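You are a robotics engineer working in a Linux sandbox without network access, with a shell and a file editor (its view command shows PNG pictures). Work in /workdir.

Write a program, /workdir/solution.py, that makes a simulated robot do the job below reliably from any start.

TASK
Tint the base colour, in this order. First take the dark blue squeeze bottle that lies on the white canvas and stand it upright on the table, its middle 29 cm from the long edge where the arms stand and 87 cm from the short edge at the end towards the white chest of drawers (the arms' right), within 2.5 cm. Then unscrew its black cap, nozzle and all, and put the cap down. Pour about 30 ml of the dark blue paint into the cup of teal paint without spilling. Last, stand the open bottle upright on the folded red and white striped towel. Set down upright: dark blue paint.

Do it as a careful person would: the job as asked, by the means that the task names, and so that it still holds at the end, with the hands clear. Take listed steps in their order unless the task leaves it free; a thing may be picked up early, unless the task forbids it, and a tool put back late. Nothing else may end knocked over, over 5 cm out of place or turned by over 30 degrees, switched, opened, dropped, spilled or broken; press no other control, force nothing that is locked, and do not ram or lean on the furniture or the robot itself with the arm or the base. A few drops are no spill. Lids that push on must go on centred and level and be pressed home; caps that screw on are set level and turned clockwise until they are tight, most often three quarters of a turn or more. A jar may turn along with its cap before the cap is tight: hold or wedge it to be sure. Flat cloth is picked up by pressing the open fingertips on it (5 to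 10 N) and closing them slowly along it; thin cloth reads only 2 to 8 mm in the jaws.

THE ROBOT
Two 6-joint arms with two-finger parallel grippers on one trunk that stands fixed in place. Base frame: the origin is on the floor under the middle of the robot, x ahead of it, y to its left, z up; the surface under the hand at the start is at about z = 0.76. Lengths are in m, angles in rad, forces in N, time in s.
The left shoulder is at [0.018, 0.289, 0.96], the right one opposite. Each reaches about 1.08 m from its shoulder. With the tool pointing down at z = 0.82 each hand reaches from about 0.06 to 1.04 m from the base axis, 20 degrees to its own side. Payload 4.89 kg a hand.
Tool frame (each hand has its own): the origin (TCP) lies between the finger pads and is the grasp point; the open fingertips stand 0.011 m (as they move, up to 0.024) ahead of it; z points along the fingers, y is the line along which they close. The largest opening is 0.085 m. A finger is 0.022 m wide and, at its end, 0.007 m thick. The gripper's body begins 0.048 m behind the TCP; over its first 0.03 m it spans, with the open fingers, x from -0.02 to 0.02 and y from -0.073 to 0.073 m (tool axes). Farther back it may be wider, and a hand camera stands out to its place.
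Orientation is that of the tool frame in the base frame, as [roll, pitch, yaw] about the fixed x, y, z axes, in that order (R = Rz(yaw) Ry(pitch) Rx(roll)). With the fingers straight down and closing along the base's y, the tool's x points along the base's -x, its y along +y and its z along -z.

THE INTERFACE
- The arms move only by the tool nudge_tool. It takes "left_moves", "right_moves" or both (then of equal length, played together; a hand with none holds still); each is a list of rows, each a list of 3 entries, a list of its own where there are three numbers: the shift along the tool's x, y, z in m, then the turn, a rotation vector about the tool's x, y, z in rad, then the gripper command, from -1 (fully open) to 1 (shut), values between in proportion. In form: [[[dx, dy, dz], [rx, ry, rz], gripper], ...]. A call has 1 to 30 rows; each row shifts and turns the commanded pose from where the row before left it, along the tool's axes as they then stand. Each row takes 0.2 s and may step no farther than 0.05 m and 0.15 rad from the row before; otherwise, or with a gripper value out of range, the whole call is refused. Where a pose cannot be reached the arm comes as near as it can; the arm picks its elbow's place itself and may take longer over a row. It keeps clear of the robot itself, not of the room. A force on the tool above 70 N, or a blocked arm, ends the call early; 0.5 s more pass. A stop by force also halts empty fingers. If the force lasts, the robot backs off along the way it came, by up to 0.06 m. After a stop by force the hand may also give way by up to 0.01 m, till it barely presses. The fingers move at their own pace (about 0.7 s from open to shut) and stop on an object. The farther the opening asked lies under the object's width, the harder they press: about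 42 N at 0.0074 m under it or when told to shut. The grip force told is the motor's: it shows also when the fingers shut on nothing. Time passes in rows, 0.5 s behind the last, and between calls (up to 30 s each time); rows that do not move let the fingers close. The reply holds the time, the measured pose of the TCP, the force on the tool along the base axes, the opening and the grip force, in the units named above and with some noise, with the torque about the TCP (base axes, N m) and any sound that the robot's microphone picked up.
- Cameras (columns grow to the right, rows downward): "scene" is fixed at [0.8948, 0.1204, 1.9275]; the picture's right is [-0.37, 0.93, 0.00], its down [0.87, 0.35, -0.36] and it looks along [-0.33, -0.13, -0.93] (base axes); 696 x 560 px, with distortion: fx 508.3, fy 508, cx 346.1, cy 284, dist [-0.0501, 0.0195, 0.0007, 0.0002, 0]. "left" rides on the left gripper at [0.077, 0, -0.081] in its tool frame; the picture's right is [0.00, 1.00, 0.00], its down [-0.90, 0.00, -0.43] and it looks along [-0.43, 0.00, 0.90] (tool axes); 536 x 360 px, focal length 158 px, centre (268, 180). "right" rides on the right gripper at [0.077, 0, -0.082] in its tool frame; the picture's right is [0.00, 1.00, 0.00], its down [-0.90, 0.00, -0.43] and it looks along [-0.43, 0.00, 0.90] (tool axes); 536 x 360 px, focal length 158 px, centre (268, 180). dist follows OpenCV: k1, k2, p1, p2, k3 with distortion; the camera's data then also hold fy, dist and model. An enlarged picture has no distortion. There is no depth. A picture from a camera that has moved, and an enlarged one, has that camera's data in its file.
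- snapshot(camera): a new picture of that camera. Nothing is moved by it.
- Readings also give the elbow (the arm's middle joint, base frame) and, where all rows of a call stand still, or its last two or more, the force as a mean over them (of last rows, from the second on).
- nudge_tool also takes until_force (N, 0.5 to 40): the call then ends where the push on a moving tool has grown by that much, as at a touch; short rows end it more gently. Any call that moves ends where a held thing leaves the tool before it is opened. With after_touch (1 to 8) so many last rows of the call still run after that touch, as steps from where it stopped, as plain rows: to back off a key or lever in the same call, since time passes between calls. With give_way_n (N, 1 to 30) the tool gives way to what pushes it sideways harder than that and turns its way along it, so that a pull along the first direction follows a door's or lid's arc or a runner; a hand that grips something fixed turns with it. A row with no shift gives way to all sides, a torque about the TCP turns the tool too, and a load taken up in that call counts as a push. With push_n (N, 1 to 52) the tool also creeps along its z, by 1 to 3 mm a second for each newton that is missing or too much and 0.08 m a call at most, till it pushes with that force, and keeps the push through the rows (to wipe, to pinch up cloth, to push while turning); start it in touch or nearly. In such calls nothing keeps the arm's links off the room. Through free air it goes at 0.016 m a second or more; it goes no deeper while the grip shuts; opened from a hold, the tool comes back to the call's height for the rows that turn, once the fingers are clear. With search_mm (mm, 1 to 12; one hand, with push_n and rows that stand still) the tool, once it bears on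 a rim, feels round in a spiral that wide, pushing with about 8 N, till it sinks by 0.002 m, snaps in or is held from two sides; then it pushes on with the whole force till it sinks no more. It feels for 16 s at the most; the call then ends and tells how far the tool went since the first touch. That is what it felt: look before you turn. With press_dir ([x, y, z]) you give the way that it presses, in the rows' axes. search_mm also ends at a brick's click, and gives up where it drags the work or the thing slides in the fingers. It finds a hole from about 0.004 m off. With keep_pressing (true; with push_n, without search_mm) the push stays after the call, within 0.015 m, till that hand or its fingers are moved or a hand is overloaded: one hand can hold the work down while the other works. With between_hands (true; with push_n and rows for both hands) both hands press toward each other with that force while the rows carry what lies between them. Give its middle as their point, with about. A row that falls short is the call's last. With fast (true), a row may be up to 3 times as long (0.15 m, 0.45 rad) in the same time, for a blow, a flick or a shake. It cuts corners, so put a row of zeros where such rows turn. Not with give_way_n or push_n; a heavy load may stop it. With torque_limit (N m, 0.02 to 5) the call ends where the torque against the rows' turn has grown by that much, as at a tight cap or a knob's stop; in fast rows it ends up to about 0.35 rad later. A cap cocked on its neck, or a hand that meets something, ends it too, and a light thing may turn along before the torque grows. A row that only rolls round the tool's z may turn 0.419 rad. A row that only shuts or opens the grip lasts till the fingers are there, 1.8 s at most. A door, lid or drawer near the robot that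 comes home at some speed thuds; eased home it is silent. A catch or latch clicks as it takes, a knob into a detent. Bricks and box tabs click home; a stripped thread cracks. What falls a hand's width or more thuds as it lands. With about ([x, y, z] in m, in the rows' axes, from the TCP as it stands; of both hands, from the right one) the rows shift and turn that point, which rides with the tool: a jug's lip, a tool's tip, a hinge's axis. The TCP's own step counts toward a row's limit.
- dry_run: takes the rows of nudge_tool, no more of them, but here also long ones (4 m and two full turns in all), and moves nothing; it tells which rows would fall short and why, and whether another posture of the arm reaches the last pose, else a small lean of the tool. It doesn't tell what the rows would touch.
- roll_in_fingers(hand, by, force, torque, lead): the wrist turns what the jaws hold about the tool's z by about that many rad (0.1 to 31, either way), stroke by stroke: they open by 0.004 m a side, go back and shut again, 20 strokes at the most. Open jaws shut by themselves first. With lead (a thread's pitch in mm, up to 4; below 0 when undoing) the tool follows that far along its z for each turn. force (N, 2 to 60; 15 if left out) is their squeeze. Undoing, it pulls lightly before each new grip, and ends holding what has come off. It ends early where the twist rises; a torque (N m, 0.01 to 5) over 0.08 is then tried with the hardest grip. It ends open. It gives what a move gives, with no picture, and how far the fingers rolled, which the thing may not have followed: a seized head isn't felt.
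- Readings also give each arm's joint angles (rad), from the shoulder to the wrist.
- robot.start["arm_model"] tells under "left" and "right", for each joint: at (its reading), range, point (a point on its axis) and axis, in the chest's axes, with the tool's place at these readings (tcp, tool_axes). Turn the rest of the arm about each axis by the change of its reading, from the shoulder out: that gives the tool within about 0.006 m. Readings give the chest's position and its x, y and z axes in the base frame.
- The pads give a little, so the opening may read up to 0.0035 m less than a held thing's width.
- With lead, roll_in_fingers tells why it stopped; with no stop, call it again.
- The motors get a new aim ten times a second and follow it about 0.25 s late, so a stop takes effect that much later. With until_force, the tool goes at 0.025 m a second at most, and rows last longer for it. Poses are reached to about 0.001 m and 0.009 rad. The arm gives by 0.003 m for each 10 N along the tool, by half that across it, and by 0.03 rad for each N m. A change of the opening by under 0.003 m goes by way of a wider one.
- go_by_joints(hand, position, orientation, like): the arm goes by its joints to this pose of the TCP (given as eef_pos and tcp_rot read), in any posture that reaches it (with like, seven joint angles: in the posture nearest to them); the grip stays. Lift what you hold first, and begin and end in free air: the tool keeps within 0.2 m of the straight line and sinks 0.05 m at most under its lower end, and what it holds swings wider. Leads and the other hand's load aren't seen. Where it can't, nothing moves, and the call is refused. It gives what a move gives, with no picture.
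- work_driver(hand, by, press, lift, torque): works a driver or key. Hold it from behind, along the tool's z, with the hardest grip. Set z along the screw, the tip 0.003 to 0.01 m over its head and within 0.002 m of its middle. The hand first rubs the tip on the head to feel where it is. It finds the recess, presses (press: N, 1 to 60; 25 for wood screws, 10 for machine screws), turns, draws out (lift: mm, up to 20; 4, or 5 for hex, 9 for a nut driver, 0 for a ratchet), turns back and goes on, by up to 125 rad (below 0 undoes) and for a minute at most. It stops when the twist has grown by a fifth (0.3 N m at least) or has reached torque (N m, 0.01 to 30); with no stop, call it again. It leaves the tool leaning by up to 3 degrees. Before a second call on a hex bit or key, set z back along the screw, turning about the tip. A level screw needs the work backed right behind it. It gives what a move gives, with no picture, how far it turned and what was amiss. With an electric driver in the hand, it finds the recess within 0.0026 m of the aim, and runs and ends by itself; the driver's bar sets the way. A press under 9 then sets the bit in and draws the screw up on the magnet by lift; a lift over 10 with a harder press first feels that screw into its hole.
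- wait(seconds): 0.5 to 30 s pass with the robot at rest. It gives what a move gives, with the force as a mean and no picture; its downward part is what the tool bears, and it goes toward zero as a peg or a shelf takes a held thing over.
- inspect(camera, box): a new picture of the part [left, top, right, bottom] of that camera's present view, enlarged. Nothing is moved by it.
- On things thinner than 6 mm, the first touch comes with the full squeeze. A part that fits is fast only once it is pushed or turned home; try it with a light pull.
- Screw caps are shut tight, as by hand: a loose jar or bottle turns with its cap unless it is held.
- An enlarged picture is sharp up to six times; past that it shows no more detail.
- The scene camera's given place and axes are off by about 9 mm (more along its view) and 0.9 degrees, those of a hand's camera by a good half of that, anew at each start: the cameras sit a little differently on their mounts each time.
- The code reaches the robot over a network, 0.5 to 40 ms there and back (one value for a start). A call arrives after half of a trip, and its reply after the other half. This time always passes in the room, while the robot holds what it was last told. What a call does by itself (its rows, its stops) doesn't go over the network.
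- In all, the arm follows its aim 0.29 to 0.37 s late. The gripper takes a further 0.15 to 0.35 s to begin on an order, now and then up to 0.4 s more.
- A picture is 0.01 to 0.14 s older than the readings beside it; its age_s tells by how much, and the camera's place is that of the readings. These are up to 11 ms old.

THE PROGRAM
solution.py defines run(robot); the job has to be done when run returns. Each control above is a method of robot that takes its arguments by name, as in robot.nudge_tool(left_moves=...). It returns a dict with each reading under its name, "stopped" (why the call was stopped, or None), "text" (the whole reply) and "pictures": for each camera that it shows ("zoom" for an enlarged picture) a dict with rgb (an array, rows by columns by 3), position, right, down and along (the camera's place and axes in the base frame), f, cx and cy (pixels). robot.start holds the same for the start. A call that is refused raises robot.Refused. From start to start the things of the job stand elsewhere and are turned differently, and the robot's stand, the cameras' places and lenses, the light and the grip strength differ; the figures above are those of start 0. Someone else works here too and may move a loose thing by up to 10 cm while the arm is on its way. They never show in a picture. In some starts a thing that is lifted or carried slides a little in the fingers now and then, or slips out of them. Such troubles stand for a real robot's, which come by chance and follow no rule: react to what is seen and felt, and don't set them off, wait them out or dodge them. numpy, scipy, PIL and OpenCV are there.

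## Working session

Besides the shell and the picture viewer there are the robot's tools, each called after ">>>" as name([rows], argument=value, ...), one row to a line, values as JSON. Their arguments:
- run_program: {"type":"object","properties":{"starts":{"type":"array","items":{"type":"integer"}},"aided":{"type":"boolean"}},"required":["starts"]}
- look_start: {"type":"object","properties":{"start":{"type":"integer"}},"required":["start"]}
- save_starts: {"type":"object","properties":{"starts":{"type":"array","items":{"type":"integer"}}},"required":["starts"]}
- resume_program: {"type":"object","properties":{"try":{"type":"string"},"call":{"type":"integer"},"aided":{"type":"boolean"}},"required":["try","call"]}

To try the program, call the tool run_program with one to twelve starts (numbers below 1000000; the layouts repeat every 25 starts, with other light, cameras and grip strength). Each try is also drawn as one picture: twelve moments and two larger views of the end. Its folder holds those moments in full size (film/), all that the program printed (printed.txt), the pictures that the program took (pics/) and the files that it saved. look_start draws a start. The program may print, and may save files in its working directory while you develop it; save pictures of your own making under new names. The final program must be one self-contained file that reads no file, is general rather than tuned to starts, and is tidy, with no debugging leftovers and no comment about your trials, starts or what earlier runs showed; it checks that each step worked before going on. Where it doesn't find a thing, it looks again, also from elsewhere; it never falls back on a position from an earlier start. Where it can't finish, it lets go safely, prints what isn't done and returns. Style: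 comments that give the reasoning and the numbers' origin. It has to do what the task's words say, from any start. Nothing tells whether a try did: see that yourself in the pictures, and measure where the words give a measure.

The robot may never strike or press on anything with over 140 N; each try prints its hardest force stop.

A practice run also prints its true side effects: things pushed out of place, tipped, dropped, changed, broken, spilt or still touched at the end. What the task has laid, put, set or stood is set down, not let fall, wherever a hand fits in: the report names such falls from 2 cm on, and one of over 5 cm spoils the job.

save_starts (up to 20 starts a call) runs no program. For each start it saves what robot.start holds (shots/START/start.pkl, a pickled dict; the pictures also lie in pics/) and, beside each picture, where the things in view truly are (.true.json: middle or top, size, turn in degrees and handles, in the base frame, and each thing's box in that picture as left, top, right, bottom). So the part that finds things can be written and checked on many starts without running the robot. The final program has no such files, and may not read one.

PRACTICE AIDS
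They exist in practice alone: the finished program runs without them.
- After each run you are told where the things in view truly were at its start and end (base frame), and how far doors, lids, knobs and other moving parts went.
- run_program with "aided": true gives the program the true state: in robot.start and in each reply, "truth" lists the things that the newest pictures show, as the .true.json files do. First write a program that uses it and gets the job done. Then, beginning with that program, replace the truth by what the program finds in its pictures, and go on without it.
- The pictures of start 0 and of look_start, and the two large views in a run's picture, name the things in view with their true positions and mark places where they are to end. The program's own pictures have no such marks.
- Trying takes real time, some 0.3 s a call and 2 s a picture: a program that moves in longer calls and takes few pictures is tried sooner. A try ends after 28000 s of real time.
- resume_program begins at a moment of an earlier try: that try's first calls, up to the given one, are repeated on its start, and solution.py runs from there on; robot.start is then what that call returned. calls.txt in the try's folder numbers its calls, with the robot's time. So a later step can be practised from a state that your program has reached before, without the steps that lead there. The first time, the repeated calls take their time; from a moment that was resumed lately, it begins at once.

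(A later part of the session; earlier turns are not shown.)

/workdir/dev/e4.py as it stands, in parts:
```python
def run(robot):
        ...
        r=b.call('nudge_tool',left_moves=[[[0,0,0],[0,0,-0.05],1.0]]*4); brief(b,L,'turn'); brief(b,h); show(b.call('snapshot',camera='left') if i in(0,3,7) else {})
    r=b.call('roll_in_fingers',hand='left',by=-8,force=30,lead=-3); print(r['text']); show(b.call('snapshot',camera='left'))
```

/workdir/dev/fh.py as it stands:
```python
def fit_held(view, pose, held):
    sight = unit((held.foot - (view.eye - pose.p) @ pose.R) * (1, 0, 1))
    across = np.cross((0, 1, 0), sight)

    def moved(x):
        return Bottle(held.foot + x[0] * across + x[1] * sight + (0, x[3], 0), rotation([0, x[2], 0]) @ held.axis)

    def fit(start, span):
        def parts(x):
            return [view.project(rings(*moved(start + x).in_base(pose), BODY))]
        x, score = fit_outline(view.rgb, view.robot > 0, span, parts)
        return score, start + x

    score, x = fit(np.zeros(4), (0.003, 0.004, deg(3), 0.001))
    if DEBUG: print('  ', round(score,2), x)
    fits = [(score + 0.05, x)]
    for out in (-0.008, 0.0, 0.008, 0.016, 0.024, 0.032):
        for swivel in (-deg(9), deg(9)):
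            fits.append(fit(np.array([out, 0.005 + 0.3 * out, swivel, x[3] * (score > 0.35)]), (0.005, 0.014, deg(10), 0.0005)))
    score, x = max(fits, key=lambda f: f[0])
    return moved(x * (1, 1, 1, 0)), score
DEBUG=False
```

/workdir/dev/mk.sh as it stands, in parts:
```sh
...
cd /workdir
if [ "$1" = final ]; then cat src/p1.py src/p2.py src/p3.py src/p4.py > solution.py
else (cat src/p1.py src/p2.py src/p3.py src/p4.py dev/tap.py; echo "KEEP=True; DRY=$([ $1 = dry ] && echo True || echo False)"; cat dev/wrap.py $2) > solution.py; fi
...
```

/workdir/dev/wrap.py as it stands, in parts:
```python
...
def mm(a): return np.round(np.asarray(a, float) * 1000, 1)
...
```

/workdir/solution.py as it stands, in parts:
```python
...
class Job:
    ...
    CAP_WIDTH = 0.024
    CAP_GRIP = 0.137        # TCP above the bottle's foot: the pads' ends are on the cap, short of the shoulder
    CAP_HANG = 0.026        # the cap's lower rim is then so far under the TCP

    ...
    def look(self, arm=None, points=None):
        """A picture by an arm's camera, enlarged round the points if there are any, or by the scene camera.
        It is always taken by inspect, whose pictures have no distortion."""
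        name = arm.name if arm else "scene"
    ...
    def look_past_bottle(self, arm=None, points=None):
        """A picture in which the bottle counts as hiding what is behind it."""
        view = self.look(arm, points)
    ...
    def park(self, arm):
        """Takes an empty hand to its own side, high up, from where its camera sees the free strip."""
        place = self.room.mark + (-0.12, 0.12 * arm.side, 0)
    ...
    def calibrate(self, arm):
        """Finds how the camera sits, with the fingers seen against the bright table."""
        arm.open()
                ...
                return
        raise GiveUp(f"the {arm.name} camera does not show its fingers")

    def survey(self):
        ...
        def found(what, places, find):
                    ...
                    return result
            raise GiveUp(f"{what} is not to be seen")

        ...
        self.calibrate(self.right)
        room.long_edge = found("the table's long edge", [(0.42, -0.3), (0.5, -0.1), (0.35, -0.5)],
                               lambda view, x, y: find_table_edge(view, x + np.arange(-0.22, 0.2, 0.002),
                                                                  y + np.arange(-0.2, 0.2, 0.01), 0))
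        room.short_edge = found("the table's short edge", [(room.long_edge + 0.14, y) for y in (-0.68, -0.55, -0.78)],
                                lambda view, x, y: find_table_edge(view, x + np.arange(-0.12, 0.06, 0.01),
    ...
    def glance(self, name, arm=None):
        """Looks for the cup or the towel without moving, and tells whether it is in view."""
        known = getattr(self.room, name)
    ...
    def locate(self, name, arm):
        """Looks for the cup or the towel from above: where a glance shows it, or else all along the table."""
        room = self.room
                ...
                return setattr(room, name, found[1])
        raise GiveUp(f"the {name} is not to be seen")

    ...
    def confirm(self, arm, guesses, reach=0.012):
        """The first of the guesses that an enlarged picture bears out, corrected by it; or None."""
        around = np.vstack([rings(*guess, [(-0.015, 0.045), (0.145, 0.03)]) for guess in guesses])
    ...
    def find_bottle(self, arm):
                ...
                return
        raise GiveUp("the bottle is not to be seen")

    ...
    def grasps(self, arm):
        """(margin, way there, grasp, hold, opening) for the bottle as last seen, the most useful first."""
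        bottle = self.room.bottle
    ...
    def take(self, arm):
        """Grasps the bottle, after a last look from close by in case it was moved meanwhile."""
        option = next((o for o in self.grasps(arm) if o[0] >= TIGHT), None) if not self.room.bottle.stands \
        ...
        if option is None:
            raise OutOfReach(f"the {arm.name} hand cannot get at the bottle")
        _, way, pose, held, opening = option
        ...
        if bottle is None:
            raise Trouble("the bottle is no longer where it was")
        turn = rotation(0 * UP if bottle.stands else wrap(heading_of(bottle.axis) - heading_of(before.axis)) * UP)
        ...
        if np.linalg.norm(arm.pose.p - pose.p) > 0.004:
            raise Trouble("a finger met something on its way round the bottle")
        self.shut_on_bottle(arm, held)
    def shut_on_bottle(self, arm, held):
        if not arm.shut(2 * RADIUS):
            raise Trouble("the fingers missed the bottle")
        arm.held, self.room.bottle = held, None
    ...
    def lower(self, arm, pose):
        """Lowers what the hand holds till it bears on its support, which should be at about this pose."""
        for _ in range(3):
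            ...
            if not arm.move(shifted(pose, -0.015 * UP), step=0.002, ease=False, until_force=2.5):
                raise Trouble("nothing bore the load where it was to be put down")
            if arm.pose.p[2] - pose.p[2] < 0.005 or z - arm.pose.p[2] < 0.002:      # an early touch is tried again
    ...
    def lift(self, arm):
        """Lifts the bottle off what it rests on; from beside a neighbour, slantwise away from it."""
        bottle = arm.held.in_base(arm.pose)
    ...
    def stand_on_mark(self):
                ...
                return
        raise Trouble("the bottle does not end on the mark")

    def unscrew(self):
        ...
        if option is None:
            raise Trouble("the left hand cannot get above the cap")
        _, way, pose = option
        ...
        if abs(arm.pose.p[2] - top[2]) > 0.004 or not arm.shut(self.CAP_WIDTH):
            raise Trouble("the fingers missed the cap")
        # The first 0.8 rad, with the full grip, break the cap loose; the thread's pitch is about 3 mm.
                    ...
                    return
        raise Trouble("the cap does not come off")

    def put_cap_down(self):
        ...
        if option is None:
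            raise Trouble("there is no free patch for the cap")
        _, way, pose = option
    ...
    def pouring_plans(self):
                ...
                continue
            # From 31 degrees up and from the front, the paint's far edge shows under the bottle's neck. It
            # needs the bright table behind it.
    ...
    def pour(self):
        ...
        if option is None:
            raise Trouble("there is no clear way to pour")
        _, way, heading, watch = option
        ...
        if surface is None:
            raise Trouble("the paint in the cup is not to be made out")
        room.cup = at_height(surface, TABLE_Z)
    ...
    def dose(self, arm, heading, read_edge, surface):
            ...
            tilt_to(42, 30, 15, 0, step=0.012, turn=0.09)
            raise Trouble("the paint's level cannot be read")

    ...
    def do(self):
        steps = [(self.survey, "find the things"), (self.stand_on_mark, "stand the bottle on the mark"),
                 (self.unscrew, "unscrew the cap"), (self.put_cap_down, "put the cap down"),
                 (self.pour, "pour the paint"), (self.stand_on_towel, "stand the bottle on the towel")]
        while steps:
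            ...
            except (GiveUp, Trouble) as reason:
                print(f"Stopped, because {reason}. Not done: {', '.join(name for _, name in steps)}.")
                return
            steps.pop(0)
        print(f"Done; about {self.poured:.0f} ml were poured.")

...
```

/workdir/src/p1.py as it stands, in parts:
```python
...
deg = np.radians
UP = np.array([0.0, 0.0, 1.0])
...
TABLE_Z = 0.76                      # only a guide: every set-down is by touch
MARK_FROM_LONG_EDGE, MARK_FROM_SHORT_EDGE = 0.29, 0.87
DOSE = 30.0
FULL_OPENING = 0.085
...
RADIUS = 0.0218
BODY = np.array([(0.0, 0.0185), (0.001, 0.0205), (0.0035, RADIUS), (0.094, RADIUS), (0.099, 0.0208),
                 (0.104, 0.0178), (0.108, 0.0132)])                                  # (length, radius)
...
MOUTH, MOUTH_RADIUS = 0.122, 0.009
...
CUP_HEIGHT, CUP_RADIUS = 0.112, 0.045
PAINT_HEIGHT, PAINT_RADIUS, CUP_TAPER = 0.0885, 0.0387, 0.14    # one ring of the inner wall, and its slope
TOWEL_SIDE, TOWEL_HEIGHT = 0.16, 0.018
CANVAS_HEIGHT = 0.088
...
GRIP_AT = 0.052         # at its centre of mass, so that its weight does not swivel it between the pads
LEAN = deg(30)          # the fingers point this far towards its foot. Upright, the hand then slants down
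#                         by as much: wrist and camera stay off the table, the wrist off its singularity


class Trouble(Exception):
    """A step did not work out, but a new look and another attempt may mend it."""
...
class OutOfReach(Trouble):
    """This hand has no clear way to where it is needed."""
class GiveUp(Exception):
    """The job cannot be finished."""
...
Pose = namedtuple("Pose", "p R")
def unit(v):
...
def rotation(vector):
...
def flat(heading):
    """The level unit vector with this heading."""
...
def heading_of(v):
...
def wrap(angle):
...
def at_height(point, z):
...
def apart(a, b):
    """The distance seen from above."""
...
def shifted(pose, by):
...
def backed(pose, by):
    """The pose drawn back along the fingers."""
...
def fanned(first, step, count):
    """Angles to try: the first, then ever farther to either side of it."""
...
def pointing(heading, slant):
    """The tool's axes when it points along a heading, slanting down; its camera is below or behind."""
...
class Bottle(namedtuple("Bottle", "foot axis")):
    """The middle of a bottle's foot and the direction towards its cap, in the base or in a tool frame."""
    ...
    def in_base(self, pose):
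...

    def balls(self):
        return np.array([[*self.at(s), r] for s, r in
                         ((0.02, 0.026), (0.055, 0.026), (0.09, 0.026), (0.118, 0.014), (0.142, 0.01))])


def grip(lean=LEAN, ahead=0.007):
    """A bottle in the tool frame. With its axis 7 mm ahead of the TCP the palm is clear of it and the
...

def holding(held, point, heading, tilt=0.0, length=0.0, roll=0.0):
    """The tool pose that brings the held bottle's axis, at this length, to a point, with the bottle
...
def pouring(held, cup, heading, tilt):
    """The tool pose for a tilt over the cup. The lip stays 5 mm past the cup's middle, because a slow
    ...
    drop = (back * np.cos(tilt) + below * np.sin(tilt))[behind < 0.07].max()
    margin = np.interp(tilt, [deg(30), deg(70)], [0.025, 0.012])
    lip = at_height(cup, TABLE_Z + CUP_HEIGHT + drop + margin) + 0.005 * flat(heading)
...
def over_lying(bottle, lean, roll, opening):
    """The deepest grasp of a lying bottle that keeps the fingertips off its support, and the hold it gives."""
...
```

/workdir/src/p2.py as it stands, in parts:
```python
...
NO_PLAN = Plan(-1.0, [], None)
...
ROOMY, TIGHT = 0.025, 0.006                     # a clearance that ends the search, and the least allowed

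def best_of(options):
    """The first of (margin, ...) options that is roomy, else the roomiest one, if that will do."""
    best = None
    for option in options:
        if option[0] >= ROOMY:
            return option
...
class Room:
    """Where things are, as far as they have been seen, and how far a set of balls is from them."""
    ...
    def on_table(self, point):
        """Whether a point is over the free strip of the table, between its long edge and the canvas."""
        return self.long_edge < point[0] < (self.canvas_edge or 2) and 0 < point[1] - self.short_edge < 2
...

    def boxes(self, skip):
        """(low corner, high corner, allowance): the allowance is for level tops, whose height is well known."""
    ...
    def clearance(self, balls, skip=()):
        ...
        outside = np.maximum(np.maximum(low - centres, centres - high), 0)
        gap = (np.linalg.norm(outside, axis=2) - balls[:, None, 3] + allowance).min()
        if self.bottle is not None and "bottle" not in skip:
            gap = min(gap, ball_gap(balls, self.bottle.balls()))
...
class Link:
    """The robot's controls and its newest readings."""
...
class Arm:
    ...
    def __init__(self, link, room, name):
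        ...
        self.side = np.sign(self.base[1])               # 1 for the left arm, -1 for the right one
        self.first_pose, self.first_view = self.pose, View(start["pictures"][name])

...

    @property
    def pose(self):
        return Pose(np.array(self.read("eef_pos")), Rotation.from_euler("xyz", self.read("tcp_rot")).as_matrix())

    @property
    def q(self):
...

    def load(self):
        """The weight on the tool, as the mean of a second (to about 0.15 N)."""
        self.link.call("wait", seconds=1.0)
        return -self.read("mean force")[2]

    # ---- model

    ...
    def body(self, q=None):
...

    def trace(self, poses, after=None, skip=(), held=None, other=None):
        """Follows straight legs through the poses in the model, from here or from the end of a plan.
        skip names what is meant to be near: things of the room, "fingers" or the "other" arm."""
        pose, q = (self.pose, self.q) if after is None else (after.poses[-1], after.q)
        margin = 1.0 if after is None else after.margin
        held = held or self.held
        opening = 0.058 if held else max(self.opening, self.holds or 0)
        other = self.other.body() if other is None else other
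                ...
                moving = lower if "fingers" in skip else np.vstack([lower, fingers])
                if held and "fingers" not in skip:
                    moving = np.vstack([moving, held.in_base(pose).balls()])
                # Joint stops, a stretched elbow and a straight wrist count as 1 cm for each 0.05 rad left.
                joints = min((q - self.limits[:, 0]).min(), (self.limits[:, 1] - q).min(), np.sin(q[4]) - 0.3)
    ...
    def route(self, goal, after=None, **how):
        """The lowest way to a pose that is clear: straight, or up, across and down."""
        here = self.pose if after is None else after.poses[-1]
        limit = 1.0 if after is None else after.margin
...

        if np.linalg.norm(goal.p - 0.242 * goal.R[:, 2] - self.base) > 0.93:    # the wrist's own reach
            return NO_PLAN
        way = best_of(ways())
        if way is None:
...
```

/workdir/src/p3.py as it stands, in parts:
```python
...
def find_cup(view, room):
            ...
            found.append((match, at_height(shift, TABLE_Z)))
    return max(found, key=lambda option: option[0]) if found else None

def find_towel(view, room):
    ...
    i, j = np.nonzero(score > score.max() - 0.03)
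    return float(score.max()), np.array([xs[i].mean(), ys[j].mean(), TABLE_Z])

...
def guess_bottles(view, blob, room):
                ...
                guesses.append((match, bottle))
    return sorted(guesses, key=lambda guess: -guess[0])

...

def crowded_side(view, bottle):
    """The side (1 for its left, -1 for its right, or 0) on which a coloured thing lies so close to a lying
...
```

View /workdir/dev/v.png

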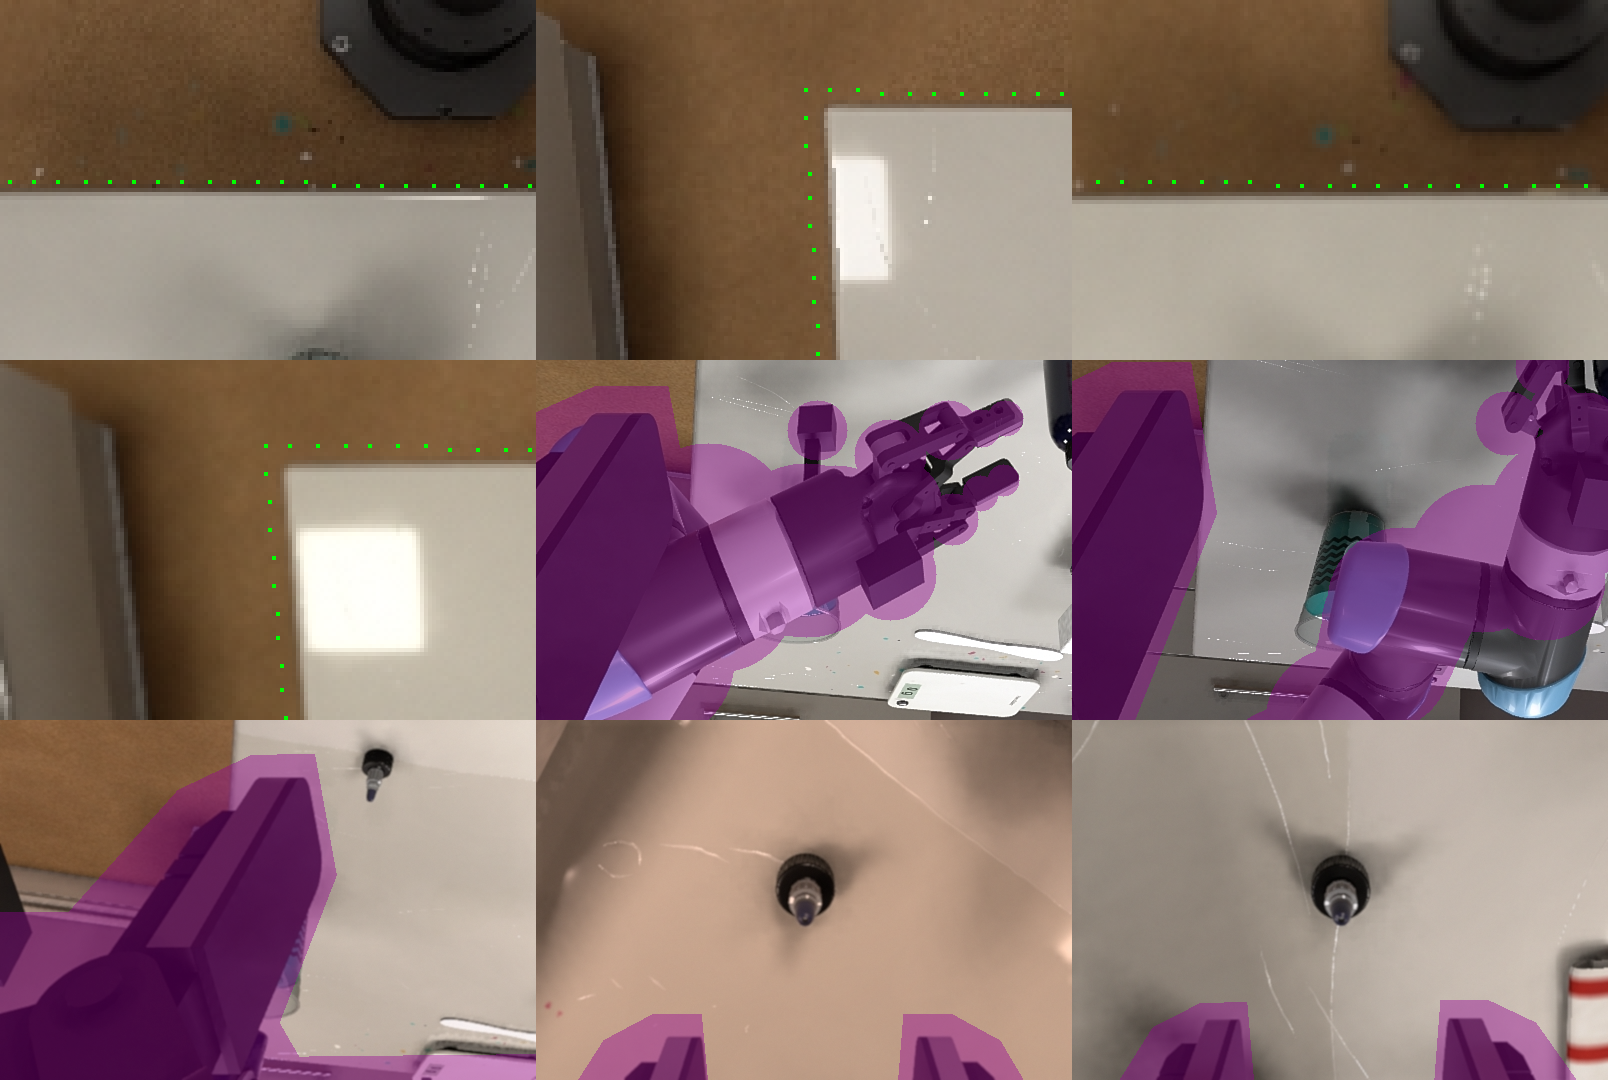

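```bash
cd /workdir && cp -r src dev/src_v1 && python3 - <<'E'
def sub(path, pairs):
    p=open(path).read()
    for a,b in pairs:
        assert p.count(a)==1,(path,a,p.count(a)); p=p.replace(a,b)
    open(path,'w').write(p)
sub('src/p1.py',[
("""#                         by as much: wrist and camera stay off the table, the wrist off its singularity
""","""#                         by as much: wrist and camera stay off the table, the wrist off its singularity
SLIDE = 0.025           # room kept under the carried bottle, in case it slides down in the fingers
HOVER = 0.042           # a set-down is felt from this height on: the slide, and a clearance
"""),
("""    def balls(self):
        return np.array([[*self.at(s), r] for s, r in
                         ((0.02, 0.026), (0.055, 0.026), (0.09, 0.026), (0.118, 0.014), (0.142, 0.01))])
""","""    def balls(self, slide=0.0):
        return np.array([[*self.at(s), r] for s, r in ((0.02 - slide, 0.026), (0.02, 0.026), (0.055, 0.026),
                                                       (0.09, 0.026), (0.118, 0.014), (0.142, 0.01))])
"""),
("""clears the rim: by 25 mm while upright, by 12 mm once it pours.\"\"\"""","""clears the rim: with room for a slide at first, by 14 mm once it pours.\"\"\""""),
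("np.interp(tilt, [deg(30), deg(70)], [0.025, 0.012])","np.interp(tilt, deg([0, 45, 70]), [SLIDE + 0.032, SLIDE + 0.005, 0.014])"),
("""def holding(held,""","""def lean_of(held):
    return float(np.arcsin(-held.axis[2]))


def holding(held,"""),
])
sub('src/p2.py',[
("""def best_of(options):
    \"\"\"The first of (margin, ...) options that is roomy, else""","""def best_of(options, enough=ROOMY):
    \"\"\"The first of (margin, ...) options with enough room, else"""),
("if option[0] >= ROOMY:","if option[0] >= enough:"),
("""        gap = (np.linalg.norm(outside, axis=2) - balls[:, None, 3] + allowance).min()
""","""        gaps = np.linalg.norm(outside, axis=2) - balls[:, None, 3]
        gap = np.minimum(gaps + allowance, 3 * gaps).min()
"""),
("""    def boxes(self, skip):""","""    def patches(self, near, size):
        \"\"\"Eight places on the table that are free this far round, the nearest to a point first.\"\"\"
        taken = [(self.cup, CUP_RADIUS + 0.04), (self.towel, 0.72 * TOWEL_SIDE), (self.cap, 0.04)]
        steps = 0.06 * np.arange(-6, 7)
        places = [at_height(near, TABLE_Z) + (x, y, 0) for x in steps for y in steps
                  if self.long_edge + size + 0.03 < near[0] + x < self.canvas_edge - size - 0.03]
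        return sorted((place for place in places if all(at is None or apart(place, at) > r + size for at, r in taken)),
                      key=lambda place: apart(place, near))[:8]

    def boxes(self, skip):"""),
("""                    moving = np.vstack([moving, held.in_base(pose).balls()])
""","""                    bottle = held.in_base(pose)
                    moving = np.vstack([moving, bottle.balls(SLIDE * max(bottle.axis[2], 0))])
"""),
("""    def load(self):
        \"\"\"The weight on the tool, as the mean of a second (to about 0.15 N).\"\"\"
        self.link.call("wait", seconds=1.0)
        return -self.read("mean force")[2]

""","""    @property
    def bottle(self):
        return self.held and self.held.in_base(self.pose)

"""),
("skip=(), held=None, other=None):","skip=(), other=None):"),
("""        held = held or self.held
        opening = 0.058 if held else""","""        opening = 0.058 if self.held else"""),
("if held and \"fingers\" not in skip:","if self.held and \"fingers\" not in skip:"),
("bottle = held.in_base(pose)\n","bottle = self.held.in_base(pose)\n"),
])
sub('src/p3.py',[
("def crowded_side(view, bottle):",'''def fit_held(view, pose, held):
    """The bottle in the tool frame, from its outline in the hand's own camera; held itself unless it has
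    clearly slid. The pads let it move in their plane only. The foot's edge tells the shift across the
    line of sight, the width the shift along it, and the width's taper the swivel."""
    sight = unit((held.foot - (view.eye - pose.p) @ pose.R) * (1, 0, 1))
    across = np.cross((0, 1, 0), sight)

    def moved(x):
        return Bottle(held.foot + x[0] * across + x[1] * sight + (0, x[3], 0), rotation([0, x[2], 0]) @ held.axis)

    def fit(start, span):
        x, score = fit_outline(view.rgb, view.robot > 0, span,
                               lambda x: [view.project(rings(*moved(start + x).in_base(pose), BODY))])
        return score, start + x

    def unmoved(x):     # within what the fit and the grasp are good to
        return np.all(np.abs(x[:3]) < (0.004, 0.007, deg(7)))

    score, x = fit(np.zeros(4), (0.003, 0.004, deg(3), 0.001))
    if score < 0.42 or not unmoved(x):
        fits = [fit(np.array([out, 0.005 + 0.3 * out, swivel, x[3] * (score > 0.35)]), (0.005, 0.014, deg(10), 0.0005))
                for out in np.arange(-0.008, 0.033, 0.008) for swivel in deg([-9, 9])]
        score, x = max(fits + [(score + 0.05, x)], key=lambda option: option[0])
    return held if score < 0.3 or unmoved(x) else moved(x * (1, 1, 1, 0))


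def crowded_side(view, bottle):'''),
])
E
cat > src/p4.py <<'E'


# ======================================================================================== the job

class Job:
    STAND_OFF = 0.05        # the last look before a grasp is from so far back
    CAP_WIDTH = 0.024
    CAP_GRIP = 0.137        # TCP above the bottle's foot: the pads' ends are on the cap, short of the shoulder
    CAP_HANG = 0.026        # the cap's lower rim is then so far under the TCP
    FINDERS = {"cup": find_cup, "towel": find_towel}

    def __init__(self, robot):
        self.link, self.room = Link(robot), Room()
        self.arms = self.left, self.right = Arm(self.link, self.room, "left"), Arm(self.link, self.room, "right")
        self.left.other, self.right.other = self.right, self.left
        self.sizes = {name: np.array(picture["rgb"].shape[1::-1]) for name, picture in robot.start["pictures"].items()}
        self.capped = True
        self.crowded = 0        # the side on which the lying bottle has a neighbour
        self.poured = 0.0

    @property
    def carrier(self):
        return next((arm for arm in self.arms if arm.held), None)

    # ---- looking

    def look(self, arm=None, points=None):
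        """A picture by an arm's camera, enlarged round the points if there are any, or by the scene camera.
        It is always taken by inspect, whose pictures have no distortion."""
        name = arm.name if arm else "scene"
        size = self.sizes[name]
        middle, half = size / 2, size / 2
        if points is not None:
            pixels = arm.pixels(points)
            low, high = pixels.min(axis=0) - 8, pixels.max(axis=0) + 8
            half = half * np.clip(((high - low) / size).max(), 1 / 6, 1)
            middle = np.clip((low + high) / 2, half, size - half)
        box = np.r_[middle - half, middle + half].round().astype(int).tolist()
        view = View(self.link.call("inspect", camera=name, box=box)["pictures"]["zoom"])
        if arm:
            view = view.remounted(arm.mount)
        for each in self.arms:
            if each is not arm:
                view.hide(each.body())
        if arm:
            for part in gripper_parts(arm.gap):
                view.robot[view.cover(part @ arm.pose.R.T + arm.pose.p)] = 0
        return view

    def look_past_bottle(self, arm=None, points=None):
        """A picture in which the bottle counts as hiding what is behind it."""
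        view = self.look(arm, points)
        bottle = self.carrier.bottle if self.carrier else self.room.bottle
        if bottle:
            view.robot[view.cover(rings(*bottle, BODY + (0, 0.004)))] = 0
        return view

    def overlook(self, arm, place, distance=0.36, headings=None, elevations=(75, 55, 42)):
        """Brings an empty hand's camera to where it sees a place, if the arm can; tells whether it could."""
        if arm.opening < FULL_OPENING:
            arm.open()
        plan = best_of(arm.route(arm.viewing(place, distance, heading, deg(elevation)))
                       for elevation in elevations for heading in headings or fanned(0.0, deg(35), 2))
        if plan:
            arm.move(*plan.poses)
        return plan is not None

    def park(self, arm):
        """Takes an empty hand to its own side, high up, from where its camera sees the free strip."""
        place, heading = self.room.mark + (-0.12, 0.12 * arm.side, 0), -arm.side * deg(75)
        if np.linalg.norm(arm.pose.p - arm.viewing(place, 0.55, heading, deg(52)).p) > 0.03:
            self.overlook(arm, place, 0.55, fanned(heading, deg(25), 2), (52, 65))

    def calibrate(self, arm):
        """Finds how the camera sits, with the fingers seen against the bright table."""
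        arm.open()
        for x in (0.47, 0.53, 0.41):
            R = pointing(0.0, np.pi / 2 + arm.CAMERA_TILT)          # the camera looks straight down
            arm.go(Pose(np.array([x, 0.28 * arm.side, TABLE_Z + 0.42]) - R @ arm.CAMERA, R))
            picture = self.link.call("inspect", camera=arm.name, box=[158, 156, 378, 304])["pictures"]["zoom"]
            mount = find_mount(View(picture), arm.pose)
            if mount is not None:
                arm.mount = mount
                return
        raise GiveUp(f"the {arm.name} camera does not show its fingers")

    def survey(self):
        """Finds the table's edges, and from them the mark; then the cup, the towel and the canvas."""
        room, arm = self.room, self.right

        def found(what, places, find):
            for place in places:
                if self.overlook(arm, np.array([*place, TABLE_Z]), 0.43, elevations=(88, 70, 55, 45)):
                    result = find(self.look(arm), *place)
                    if result is not None:
                        return result
            raise GiveUp(f"{what} is not to be seen")

        self.calibrate(self.left)
        self.calibrate(self.right)
        room.long_edge = found("the table's long edge", [(0.42, -0.3), (0.5, -0.1), (0.35, -0.5)],
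                               lambda view, x, y: find_table_edge(view, x + np.arange(-0.22, 0.2, 0.002),
                                                                  y + np.arange(-0.2, 0.2, 0.01), 0))
        room.short_edge = found("the table's short edge", [(room.long_edge + 0.14, y) for y in (-0.68, -0.55, -0.78)],
                                lambda view, x, y: find_table_edge(view, x + np.arange(-0.12, 0.06, 0.01),
                                                                   y + np.arange(-0.4, 0.1, 0.002), 1))
        room.mark = np.array([room.long_edge + MARK_FROM_LONG_EDGE, room.short_edge + MARK_FROM_SHORT_EDGE, TABLE_Z])
        self.locate("cup", self.right)
        self.locate("towel", self.left)
        self.park(self.left)
        room.canvas_edge = found("the canvas", [room.mark[:2] + (0.2, y) for y in (-0.05, -0.2, 0.1)],
                                 lambda view, x, y: find_canvas_edge(view, x + np.arange(-0.2, 0.1, 0.002),
                                                                     y + np.arange(-0.3, 0.3, 0.01)))

    def glance(self, name, arm=None):
        """Looks for the cup or the towel without moving, and tells whether it is in view."""
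        known = getattr(self.room, name)
        around = None if known is None or arm is None else rings(known, UP, [(0.0, 0.21), (0.1, 0.16)])
        view = self.look_past_bottle(arm, around)
        place = self.FINDERS[name](view, self.room)
        # A view is good to about 4 % of its distance, so only a larger difference means that it was moved.
        if place is not None and (known is None or apart(known, place) > 0.04 * np.linalg.norm(place - view.eye)):
            setattr(self.room, name, place)
        return place is not None

    def locate(self, name, arm):
        """Looks for the cup or the towel from above: where a glance shows it, or else all along the table."""
        room = self.room
        sweep = [room.mark + (-0.1, y * arm.side, 0) for y in (0.3, 0.0, 0.55, -0.25)]
        if self.glance(name, arm) or self.glance(name):
            sweep.insert(0, getattr(room, name))
        for place in sweep:
            if self.overlook(arm, place, 0.42, elevations=(85, 65, 50)):
                place = self.FINDERS[name](self.look_past_bottle(arm), room)
                if place is not None:
                    return setattr(room, name, place)
        raise GiveUp(f"the {name} is not to be seen")

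    def refresh(self, watcher):
        """Someone may have moved the towel or the cup, which is teal only until the pour."""
        for name in ("towel",) if self.poured else ("towel", "cup"):
            if not self.glance(name, watcher):
                self.glance(name)

    def confirm(self, arm, guesses, reach=0.012):
        """The first of the guesses that an enlarged picture bears out, corrected by it; or None."""
        around = np.vstack([rings(*guess, [(-0.015, 0.045), (0.145, 0.03)]) for guess in guesses])
        view = self.look(arm, around)
        for guess in guesses:
            bottle, core, cap = fit_resting(view, guess, reach, self.capped)
            if core > 0.65 and (cap > 0.3 or not self.capped):
                on_canvas = bottle.foot[2] > TABLE_Z + CANVAS_HEIGHT - 0.01
                self.crowded = crowded_side(view, bottle) if on_canvas and not bottle.stands else 0
                self.room.bottle = bottle
                return bottle
        return None

    def find_bottle(self, arm):
        """Looks from here, then where the scene camera has it, then all over the table and the canvas."""
        room = self.room

        def places():
            view = self.look()
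            for blob in navy_blobs(view):
                for guess in guess_bottles(view, blob, room)[:1]:
                    yield guess.at(GRIP_AT)
            for y in (0.0, -0.3, 0.3):
                for x in (0.2, -0.1):
                    yield room.mark + (x, y, 0.05)

        def spot():
            view = self.look(arm)
            for blob in navy_blobs(view):
                guesses = guess_bottles(view, blob, room)
                lying, standing = ([g for g in guesses if g.stands == stands] for stands in (False, True))
                both_ways = [g for first in lying[:1] for g in (first, Bottle(first.at(0.1), -first.axis))]
                guesses = standing[:1] + both_ways if guesses and guesses[0].stands else both_ways + standing[:1]
                if guesses and self.confirm(arm, guesses):
                    return True
            return False

        if not (arm.pose.p[2] > TABLE_Z + 0.2 and spot()
                or any(self.overlook(arm, place) and spot() for place in places())):
            raise GiveUp("the bottle is not to be seen")

    def has_slid(self, arm):
        """Looks at the bottle in the fingers, and takes over its new place in them if it has one."""
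        was = arm.held
        view = self.look(arm, rings(*arm.bottle, [(-0.035, 0.03), (0.07, 0.03)]))
        arm.held = fit_held(view, arm.pose, was)
        return arm.held is not was

    # ---- handling the bottle

    def grasps(self, arm):
        """(margin, way there, grasp, hold, opening) for the bottle as last seen, the most useful first."""
        bottle = self.room.bottle
        if bottle.stands:
            ways = [(holding(grip(), bottle.foot, heading), grip(), 0.064)
                    for heading in fanned(-arm.side * np.pi / 2, deg(15), 6)]
        else:
            # Beside a neighbour there is no room for a finger, so the hand rolls 30 degrees away from it:
            # one finger then ends in the groove between the two, the other just above the canvas.
            opening = 0.051 if self.crowded else 0.058
            ways = [(*over_lying(bottle, lean, self.crowded * deg(30), opening), opening)
                    for lean in ((0.0, deg(-15)) if self.crowded else (LEAN, 0.0, deg(-20), deg(-40)))]
        for pose, held, opening in ways:
            way = arm.route(backed(pose, self.STAND_OFF), skip=("row",))
            yield arm.trace([pose], way, skip=("row", "bottle", "fingers")).margin, way, pose, held, opening

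    def take(self, arm):
        """Grasps the bottle, after a last look from close by in case it was moved meanwhile."""
        before, crowded = self.room.bottle, self.crowded
        option = best_of(self.grasps(arm), ROOMY if before.stands else TIGHT)
        if option is None:
            raise OutOfReach(f"the {arm.name} hand cannot get at the bottle")
        _, way, pose, held, arm.opening = option
        arm.move(*way.poses)
        bottle = self.confirm(arm, [before], 0.008)
        self.crowded = crowded
        if bottle is None:
            raise Trouble("the bottle is no longer where it was")
        turn = rotation(0 * UP if bottle.stands else wrap(heading_of(bottle.axis) - heading_of(before.axis)) * UP)
        pose = Pose(bottle.foot + turn @ (pose.p - before.foot), turn @ pose.R)
        arm.move(backed(pose, 0.03))
        arm.settle(backed(pose, 0.03))
        arm.move(pose, step=0.005, ease=False, until_force=4)
        if np.linalg.norm(arm.pose.p - pose.p) > 0.004:
            raise Trouble("a finger met something on its way round the bottle")
        if not arm.shut(2 * RADIUS):
            raise Trouble("the fingers missed the bottle")
        arm.held, self.room.bottle = held, None

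    def lift(self, arm):
        """Lifts the bottle off what it rests on; from beside a neighbour, slantwise away from it."""
        bottle = arm.bottle
        support = self.room.support(bottle.at(GRIP_AT)) or TABLE_Z
        rise = support + (HOVER if bottle.stands else 0.03 + RADIUS) - bottle.foot[2]
        if rise > 0.004:
            arm.move(shifted(arm.pose, rise * UP - self.crowded * 0.02 * np.cross(UP, bottle.axis)), step=0.012)
        self.crowded = 0

    def lower(self, arm, pose):
        """Lowers what the hand holds till it bears on its support, which should be at about this pose."""
        for _ in range(3):
            z = arm.pose.p[2]
            if not arm.move(shifted(pose, -0.015 * UP), step=0.002, ease=False, until_force=2.5):
                raise Trouble("nothing bore the load where it was to be put down")
            if arm.pose.p[2] - pose.p[2] < 0.005 or z - arm.pose.p[2] < 0.002:      # an early touch is tried again
                return

    def set_down(self, arm, plans, still_right=lambda: True):
        """Carries the bottle to the best of plans(), which are (margin, way to above a pose, that pose),
        planning anew if it slides on the way; lowers it, lets go, draws back and looks where it is."""
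        for _ in range(4):
            self.lift(arm)
            option = best_of(plans())
            if option is None:
                raise OutOfReach(f"the {arm.name} hand cannot set the bottle down")
            _, way, pose = option
            arm.move(*way.poses, step=0.03, turn=0.12)
            if not self.has_slid(arm) and still_right():
                break
        else:
            raise Trouble("the bottle or its place keeps shifting")
        self.lower(arm, pose)
        bottle = arm.bottle
        support = self.room.support(bottle.at(GRIP_AT)) or TABLE_Z
        if bottle.stands:
            self.room.bottle = Bottle(at_height(bottle.foot, support), UP)
        else:
            self.room.bottle = Bottle(at_height(bottle.foot, support + RADIUS), flat(heading_of(bottle.axis)))
        arm.open(0.066 if bottle.stands else 0.058)
        arm.move(backed(arm.pose, 0.07 if bottle.stands else self.STAND_OFF), step=0.02)
        if self.confirm(arm, [self.room.bottle]) is None:
            raise Trouble("the bottle is not where it was put")

    def standing_plans(self, arm, feet):
        """If the bottle has swivelled in the fingers, the hand might touch the table before the bottle is
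        plumb. It may then lean a little: it rights itself from up to 20 degrees."""
        for tilt in deg([0, 5, 10] if lean_of(arm.held) < LEAN - deg(3) else [0]):
            for foot in feet:
                for heading in fanned(-arm.side * np.pi / 2, deg(15), 6):
                    pose = holding(arm.held, foot + RADIUS * np.sin(tilt) * UP, heading, tilt)
                    way = arm.route(shifted(pose, HOVER * UP))
                    yield arm.trace([pose, backed(pose, 0.07)], way, skip=("fingers",)).margin, way, pose

    def lying_plans(self, arm, taker):
        """Free patches on which to lay the bottle so that the taker can grasp it with the right lean."""
        for place in self.room.patches(self.room.mark - (0.06, 0, 0), 0.05):
            for heading in fanned(-taker.side * deg(40), deg(25), 2):
                middle = place + RADIUS * UP
                bottle = Bottle(middle - GRIP_AT * flat(heading), flat(heading))
                if self.room.clearance(bottle.balls() + (0, 0, 0.03, 0.015)) < TIGHT:
                    continue
                pose = holding(arm.held, middle, heading, np.pi / 2, GRIP_AT)
                way = arm.route(shifted(pose, 0.025 * UP), skip=("row",))
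                again = over_lying(bottle, LEAN, 0.0, 0.058)[0]
                rest = [pose] + [backed(again, self.STAND_OFF), again] * (taker is arm)
                yield arm.trace(rest, way, skip=("fingers",)).margin, way, pose

    def put_aside(self, taker):
        """Stands or lays the bottle on a free patch of the table, as it is held, for a hand to take it anew."""
        arm = self.carrier
        if arm.bottle.stands:
            self.set_down(arm, lambda: self.standing_plans(arm, self.room.patches(self.room.mark, 0.03)))
        else:
            self.set_down(arm, lambda: self.lying_plans(arm, taker))

    def in_hand(self, arm, to_pour=False):
        """Gets the bottle into this hand, from wherever it is, held so that it can be stood up. To pour,
        it must also be held near its middle, with room for a slide."""
        for _ in range(6):
            if arm.held:
                upright = arm.bottle.stands
                slid = -arm.held.foot @ arm.held.axis > GRIP_AT + 0.015
                if (upright and not to_pour) or (abs(lean_of(arm.held) - LEAN) < deg(10) and not slid):
                    return
            if self.carrier:
                self.put_aside(arm)
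            self.park(arm.other)
            if self.room.bottle is None:
                self.find_bottle(arm)
            self.refresh(arm.other)
            try:
                self.take(arm)
            except OutOfReach:
                self.park(arm)
                self.take(arm.other)
        raise Trouble("the bottle cannot be taken as it should be held")

    def stands_at(self, place, within):
        """Whether the bottle stands free, this near to a place."""
        if self.carrier:
            return False
        if self.room.bottle is None:
            self.find_bottle(self.right)
        return self.room.bottle.stands and apart(self.room.bottle.foot, place) < within

    # ---- the steps

    def stand_on_mark(self):
        arm, room = self.right, self.room
        for within in (0.007, 0.007, 0.011):        # the rest of the 25 mm is for the error of the edges
            if self.stands_at(room.mark, within):
                return
            self.in_hand(arm)
            self.set_down(arm, lambda: self.standing_plans(arm, [room.mark]))
        if not self.stands_at(room.mark, 0.015):
            raise Trouble("the bottle does not end on the mark")

    def grip_cap(self):
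        """The left fingers come down round the top of the bottle in the right hand, and shut. Tells
        whether they hold the cap."""
        arm, top = self.left, self.right.bottle.at(self.CAP_GRIP)
        option = best_of((way.margin, way, pose) for heading in fanned(deg(-60), deg(30), 3)
                         for pose in [Pose(top, pointing(heading, np.pi / 2))]
                         for way in [arm.route(shifted(pose, 0.1 * UP))])
        if option is None:
            raise Trouble("the left hand cannot get above the cap")
        _, way, pose = option
        arm.opening = 0.038
        arm.move(*way.poses, shifted(pose, 0.045 * UP))
        arm.settle(shifted(pose, 0.045 * UP))
        arm.move(pose, step=0.005, ease=False, until_force=4)
        return abs(arm.pose.p[2] - top[2]) < 0.004 and arm.shut(self.CAP_WIDTH)

    def unscrew(self):
        arm, holder = self.left, self.right
        if not self.capped:
            return
        self.in_hand(holder)
        if not holder.bottle.stands:
            self.stand_on_mark()
            self.in_hand(holder)
        if not (arm.holds or self.grip_cap()):
            raise Trouble("the fingers missed the cap")
        # The first 0.8 rad, with the full grip, break the cap loose; the thread's pitch is about 3 mm.
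        arm.send([[[0, 0, -0.00005], [0, 0, -0.1], 1.0]] * 8)
        for _ in range(3):
            arm.holds = None
            self.link.call("roll_in_fingers", hand=arm.name, by=-8, force=30, lead=-3)
            if abs(arm.gap - self.CAP_WIDTH) < 0.004 and arm.shut(self.CAP_WIDTH):      # it ends shut once it is off
                if not arm.move(shifted(arm.pose, 0.012 * UP), step=0.003, ease=False, until_force=6):
                    self.capped = False
                    arm.move(shifted(arm.pose, 0.025 * UP))
                    return
        arm.holds = None
        raise Trouble("the cap does not come off")

    def put_cap_down(self):
        arm, room = self.left, self.room
        if not arm.holds:
            print("The cap has slipped out of the fingers.")
            return
        neck = self.right.bottle.at(MOUTH) if self.right.held else room.mark

        def plans():
            for place in room.patches(room.mark + (0.03, 0.13, 0), 0.025):
                across = arm.trace([Pose(at_height(place, arm.pose.p[2]), arm.pose.R)], skip=("other",))
                for heading in fanned(heading_of(arm.pose.R[:, 1]) - np.pi / 2, deg(60), 3) * (apart(place, neck) > 0.11):
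                    pose = Pose(place + self.CAP_HANG * UP, pointing(heading, np.pi / 2))
                    way = arm.route(shifted(pose, 0.025 * UP), across)
                    yield way.margin, way, pose

        option = best_of(plans())
        if option is None:
            raise Trouble("there is no free patch for the cap")
        _, way, pose = option
        arm.move(*way.poses, step=0.035)
        self.lower(arm, pose)
        arm.open(0.045)
        room.cap = at_height(arm.pose.p, TABLE_Z)
        arm.move(shifted(arm.pose, 0.12 * UP), step=0.03)

    def pouring_plans(self):
        """(margin, way to above the cup, heading, the other hand's way to where it reads the level)."""
        arm, watcher, room = self.right, self.left, self.room
        surface = room.cup + PAINT_HEIGHT * UP
        for heading in fanned(np.pi / 2, deg(20), 5):
            way = whole = arm.route(pouring(arm.held, room.cup, heading, 0.0))
            swept = []
            for tilt in deg([0, 25, 50, 75, 100]):
                whole = arm.trace([pouring(arm.held, room.cup, heading, tilt)], whole, skip=("fingers",))
                if whole is NO_PLAN:
                    break
                swept.append(arm.body(whole.q))
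            else:
                # From 31 degrees up and from the front, the paint's far edge shows under the bottle's
                # neck. It needs the bright table behind it.
                for sight in fanned(heading + np.pi, deg(22), 3):
                    if room.on_table(room.cup + 0.2 * flat(sight) - (0.04, 0, 0)):
                        watch = watcher.route(watcher.viewing(surface, 0.28, sight, deg(31)), other=np.vstack(swept))
                        yield min(whole.margin, watch.margin), way, heading, watch

    def pour(self):
        arm, watcher, room = self.right, self.left, self.room
        for _ in range(4):
            if self.poured > DOSE - 4:
                return
            self.in_hand(arm, to_pour=True)
            self.park(watcher)
            self.refresh(watcher)
            self.lift(arm)
            option = best_of(self.pouring_plans())
            if option is None:
                raise Trouble("there is no clear way to pour")
            _, way, heading, watch = option
            planned = room.cup
            arm.move(*way.poses, step=0.03, turn=0.1)
            watcher.move(*watch.poses)
            if not self.poured:
                self.glance("cup", watcher)
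            self.has_slid(arm)
            if apart(room.cup, planned) < 0.03 and -arm.held.foot @ arm.held.axis < GRIP_AT + 0.022:
                try:
                    self.dose(arm, watcher, heading)
                finally:
                    if arm.held:
                        self.tilt(arm, heading, 0)
        if self.poured <= DOSE - 4:
            raise Trouble("the dose is not complete")

    def tilt(self, arm, heading, to):
        """Turns the bottle about its lip to a tilt in degrees; briskly back, so that the stream breaks off."""
        now = np.degrees(arm.bottle.tilt)
        tilts = np.linspace(now, to, int(abs(to - now) / 14) + 2)[1:]
        pace = dict(step=0.012, turn=0.09) if to > now else dict(step=0.02, turn=0.14)
        arm.move(*(pouring(arm.held, self.room.cup, heading, deg(tilt)) for tilt in tilts), ease=False, **pace)

    def dose(self, arm, watcher, heading):
        """Tilts the bottle till the level in the cup has risen by what is missing of the dose."""
        room, earlier = self.room, self.poured
        resting, tilt = 50.0, 73.0      # the paint reaches the lip at about 70 degrees

        self.tilt(arm, heading, resting)
        if self.has_slid(arm):
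            self.tilt(arm, heading, resting)
        surface = fit_surface(self.look(watcher, rings(room.cup, UP, [(0.07, 0.055), (0.11, 0.055)])), room.cup)
        if surface is None:
            raise Trouble("the paint in the cup is not to be made out")
        room.cup = at_height(surface, TABLE_Z)

        def edge():
            return paint_edge(self.look(watcher, rings(surface, UP, [(0.0, 0.045), (0.02, 0.045)])), surface)

        def read():
            volume = volume_between(surface, before, edge())
            if volume is None:
                raise Trouble("the paint's level cannot be read")
            return earlier + volume

        before = edge()
        if np.isfinite(before).sum() < 30:
            raise Trouble("the paint's level cannot be read")
        for _ in range(4):
            self.tilt(arm, heading, tilt)
            history = [(self.link.readings["t"], self.poured)]
            while tilt < 100 and len(history) < 60:
                volume, now = read(), self.link.readings["t"]
                history.append((now, volume))
                then, was = history[-min(3, len(history))]
                rate = max(0.0, (volume - was) / max(now - then, 0.7))
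                # The picture's age and the way back take 0.8 s, and 2 ml are in the stream meanwhile.
                self.poured = volume + min(2.0, max(volume - history[0][1], 0)) + 0.8 * rate
                missing = DOSE - self.poured
                if missing <= 0.5:
                    break
                if self.has_slid(arm):
                    tilt -= 7
                    break
                if rate < 1.0 + 0.25 * missing:     # a degree more lets out 4 to 5 ml more in the end
                    tilt += float(np.clip(missing / (10 if volume - history[0][1] > 2 else 6), 0.5, 2.0))
                self.tilt(arm, heading, tilt)
            self.tilt(arm, heading, resting)
            self.link.call("wait", seconds=1.0)
            self.poured = max(read(), 0.0)
            if self.poured > DOSE - 4:
                return

    def stand_on_towel(self):
        room = self.room

        def plans(arm):
            self.aim = room.towel
            nearer = 0.03 * flat(heading_of(arm.base - room.towel))
            return self.standing_plans(arm, [room.towel + TOWEL_HEIGHT * UP + k * nearer for k in (0, 1)])

        def still_there(watcher):
            self.refresh(watcher)
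            return self.aim is room.towel

        for arm in (self.right, self.left, self.right):
            if self.stands_at(room.towel, 0.045):
                break
            self.in_hand(arm)
            self.overlook(arm.other, room.towel + (0, -0.03 * arm.side, 0), 0.45,
                          fanned(arm.side * deg(70), deg(25), 2), (52, 40))
            self.refresh(arm.other)
            try:
                self.set_down(arm, lambda: plans(arm), lambda: still_there(arm.other))
            except OutOfReach:
                continue
            self.refresh(arm.other)
        if not self.stands_at(room.towel, 0.045):
            raise Trouble("the bottle does not end on the towel")

    # ---- the whole

    def draw_back(self):
        """Empty hands go back along their fingers and up, clear of everything."""
        for arm in self.arms:
            if arm.holds is None and arm.pose.p[2] < TABLE_Z + 0.23:
                arm.open(max(arm.opening, min(arm.gap + 0.014, FULL_OPENING)))
                back = backed(arm.pose, 0.04)
                arm.move(back, Pose(at_height(back.p, max(back.p[2], TABLE_Z + 0.24)), back.R), step=0.03)

    def attempt(self, step):
        """Does a step; after a trouble the hands draw back, and the bottle has to be found anew."""
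        for count in range(6):
            try:
                if count:
                    self.draw_back()
                    self.room.bottle = None
                return step()
            except Trouble as trouble:
                reason = str(trouble)
                print(f"Trouble: {reason}.")
        raise GiveUp(reason)

    def leave(self):
        """Puts down whatever is still held and takes the hands away, as far as that can be done."""
        for needed, step in ((self.left.holds and not self.left.held, self.put_cap_down),
                             (self.carrier, lambda: self.carrier and self.put_aside(self.carrier)),
                             (True, self.draw_back)):
            try:
                if needed:
                    self.attempt(step)
            except GiveUp as reason:
                print(f"The hands are not clear, because {reason}.")

    def do(self):
        steps = [(self.survey, "find the things"), (self.stand_on_mark, "stand the bottle on the mark"),
                 (self.unscrew, "unscrew the cap"), (self.put_cap_down, "put the cap down"),
                 (self.pour, "pour the paint"), (self.stand_on_towel, "stand the bottle on the towel")]
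        try:
            while steps:
                self.attempt(steps[0][0])
                steps.pop(0)
            print(f"Done; about {self.poured:.0f} ml were poured.")
        except GiveUp as reason:
            print(f"Stopped, because {reason}. Not done: {', '.join(name for _, name in steps)}.")
        self.leave()


def run(robot):
    Job(robot).do()
E
python3 - <<'E'
def sub(path, pairs):
    p=open(path).read()
    for a,b in pairs:
        assert p.count(a)==1,(path,a,p.count(a)); p=p.replace(a,b)
    open(path,'w').write(p)
sub('/workdir/src/p3.py',[
("    return max(found, key=lambda option: option[0]) if found else None","    return max(found, key=lambda option: option[0])[1] if found else None"),
("    return float(score.max()), np.array([xs[i].mean(), ys[j].mean(), TABLE_Z])","    return np.array([xs[i].mean(), ys[j].mean(), TABLE_Z])"),
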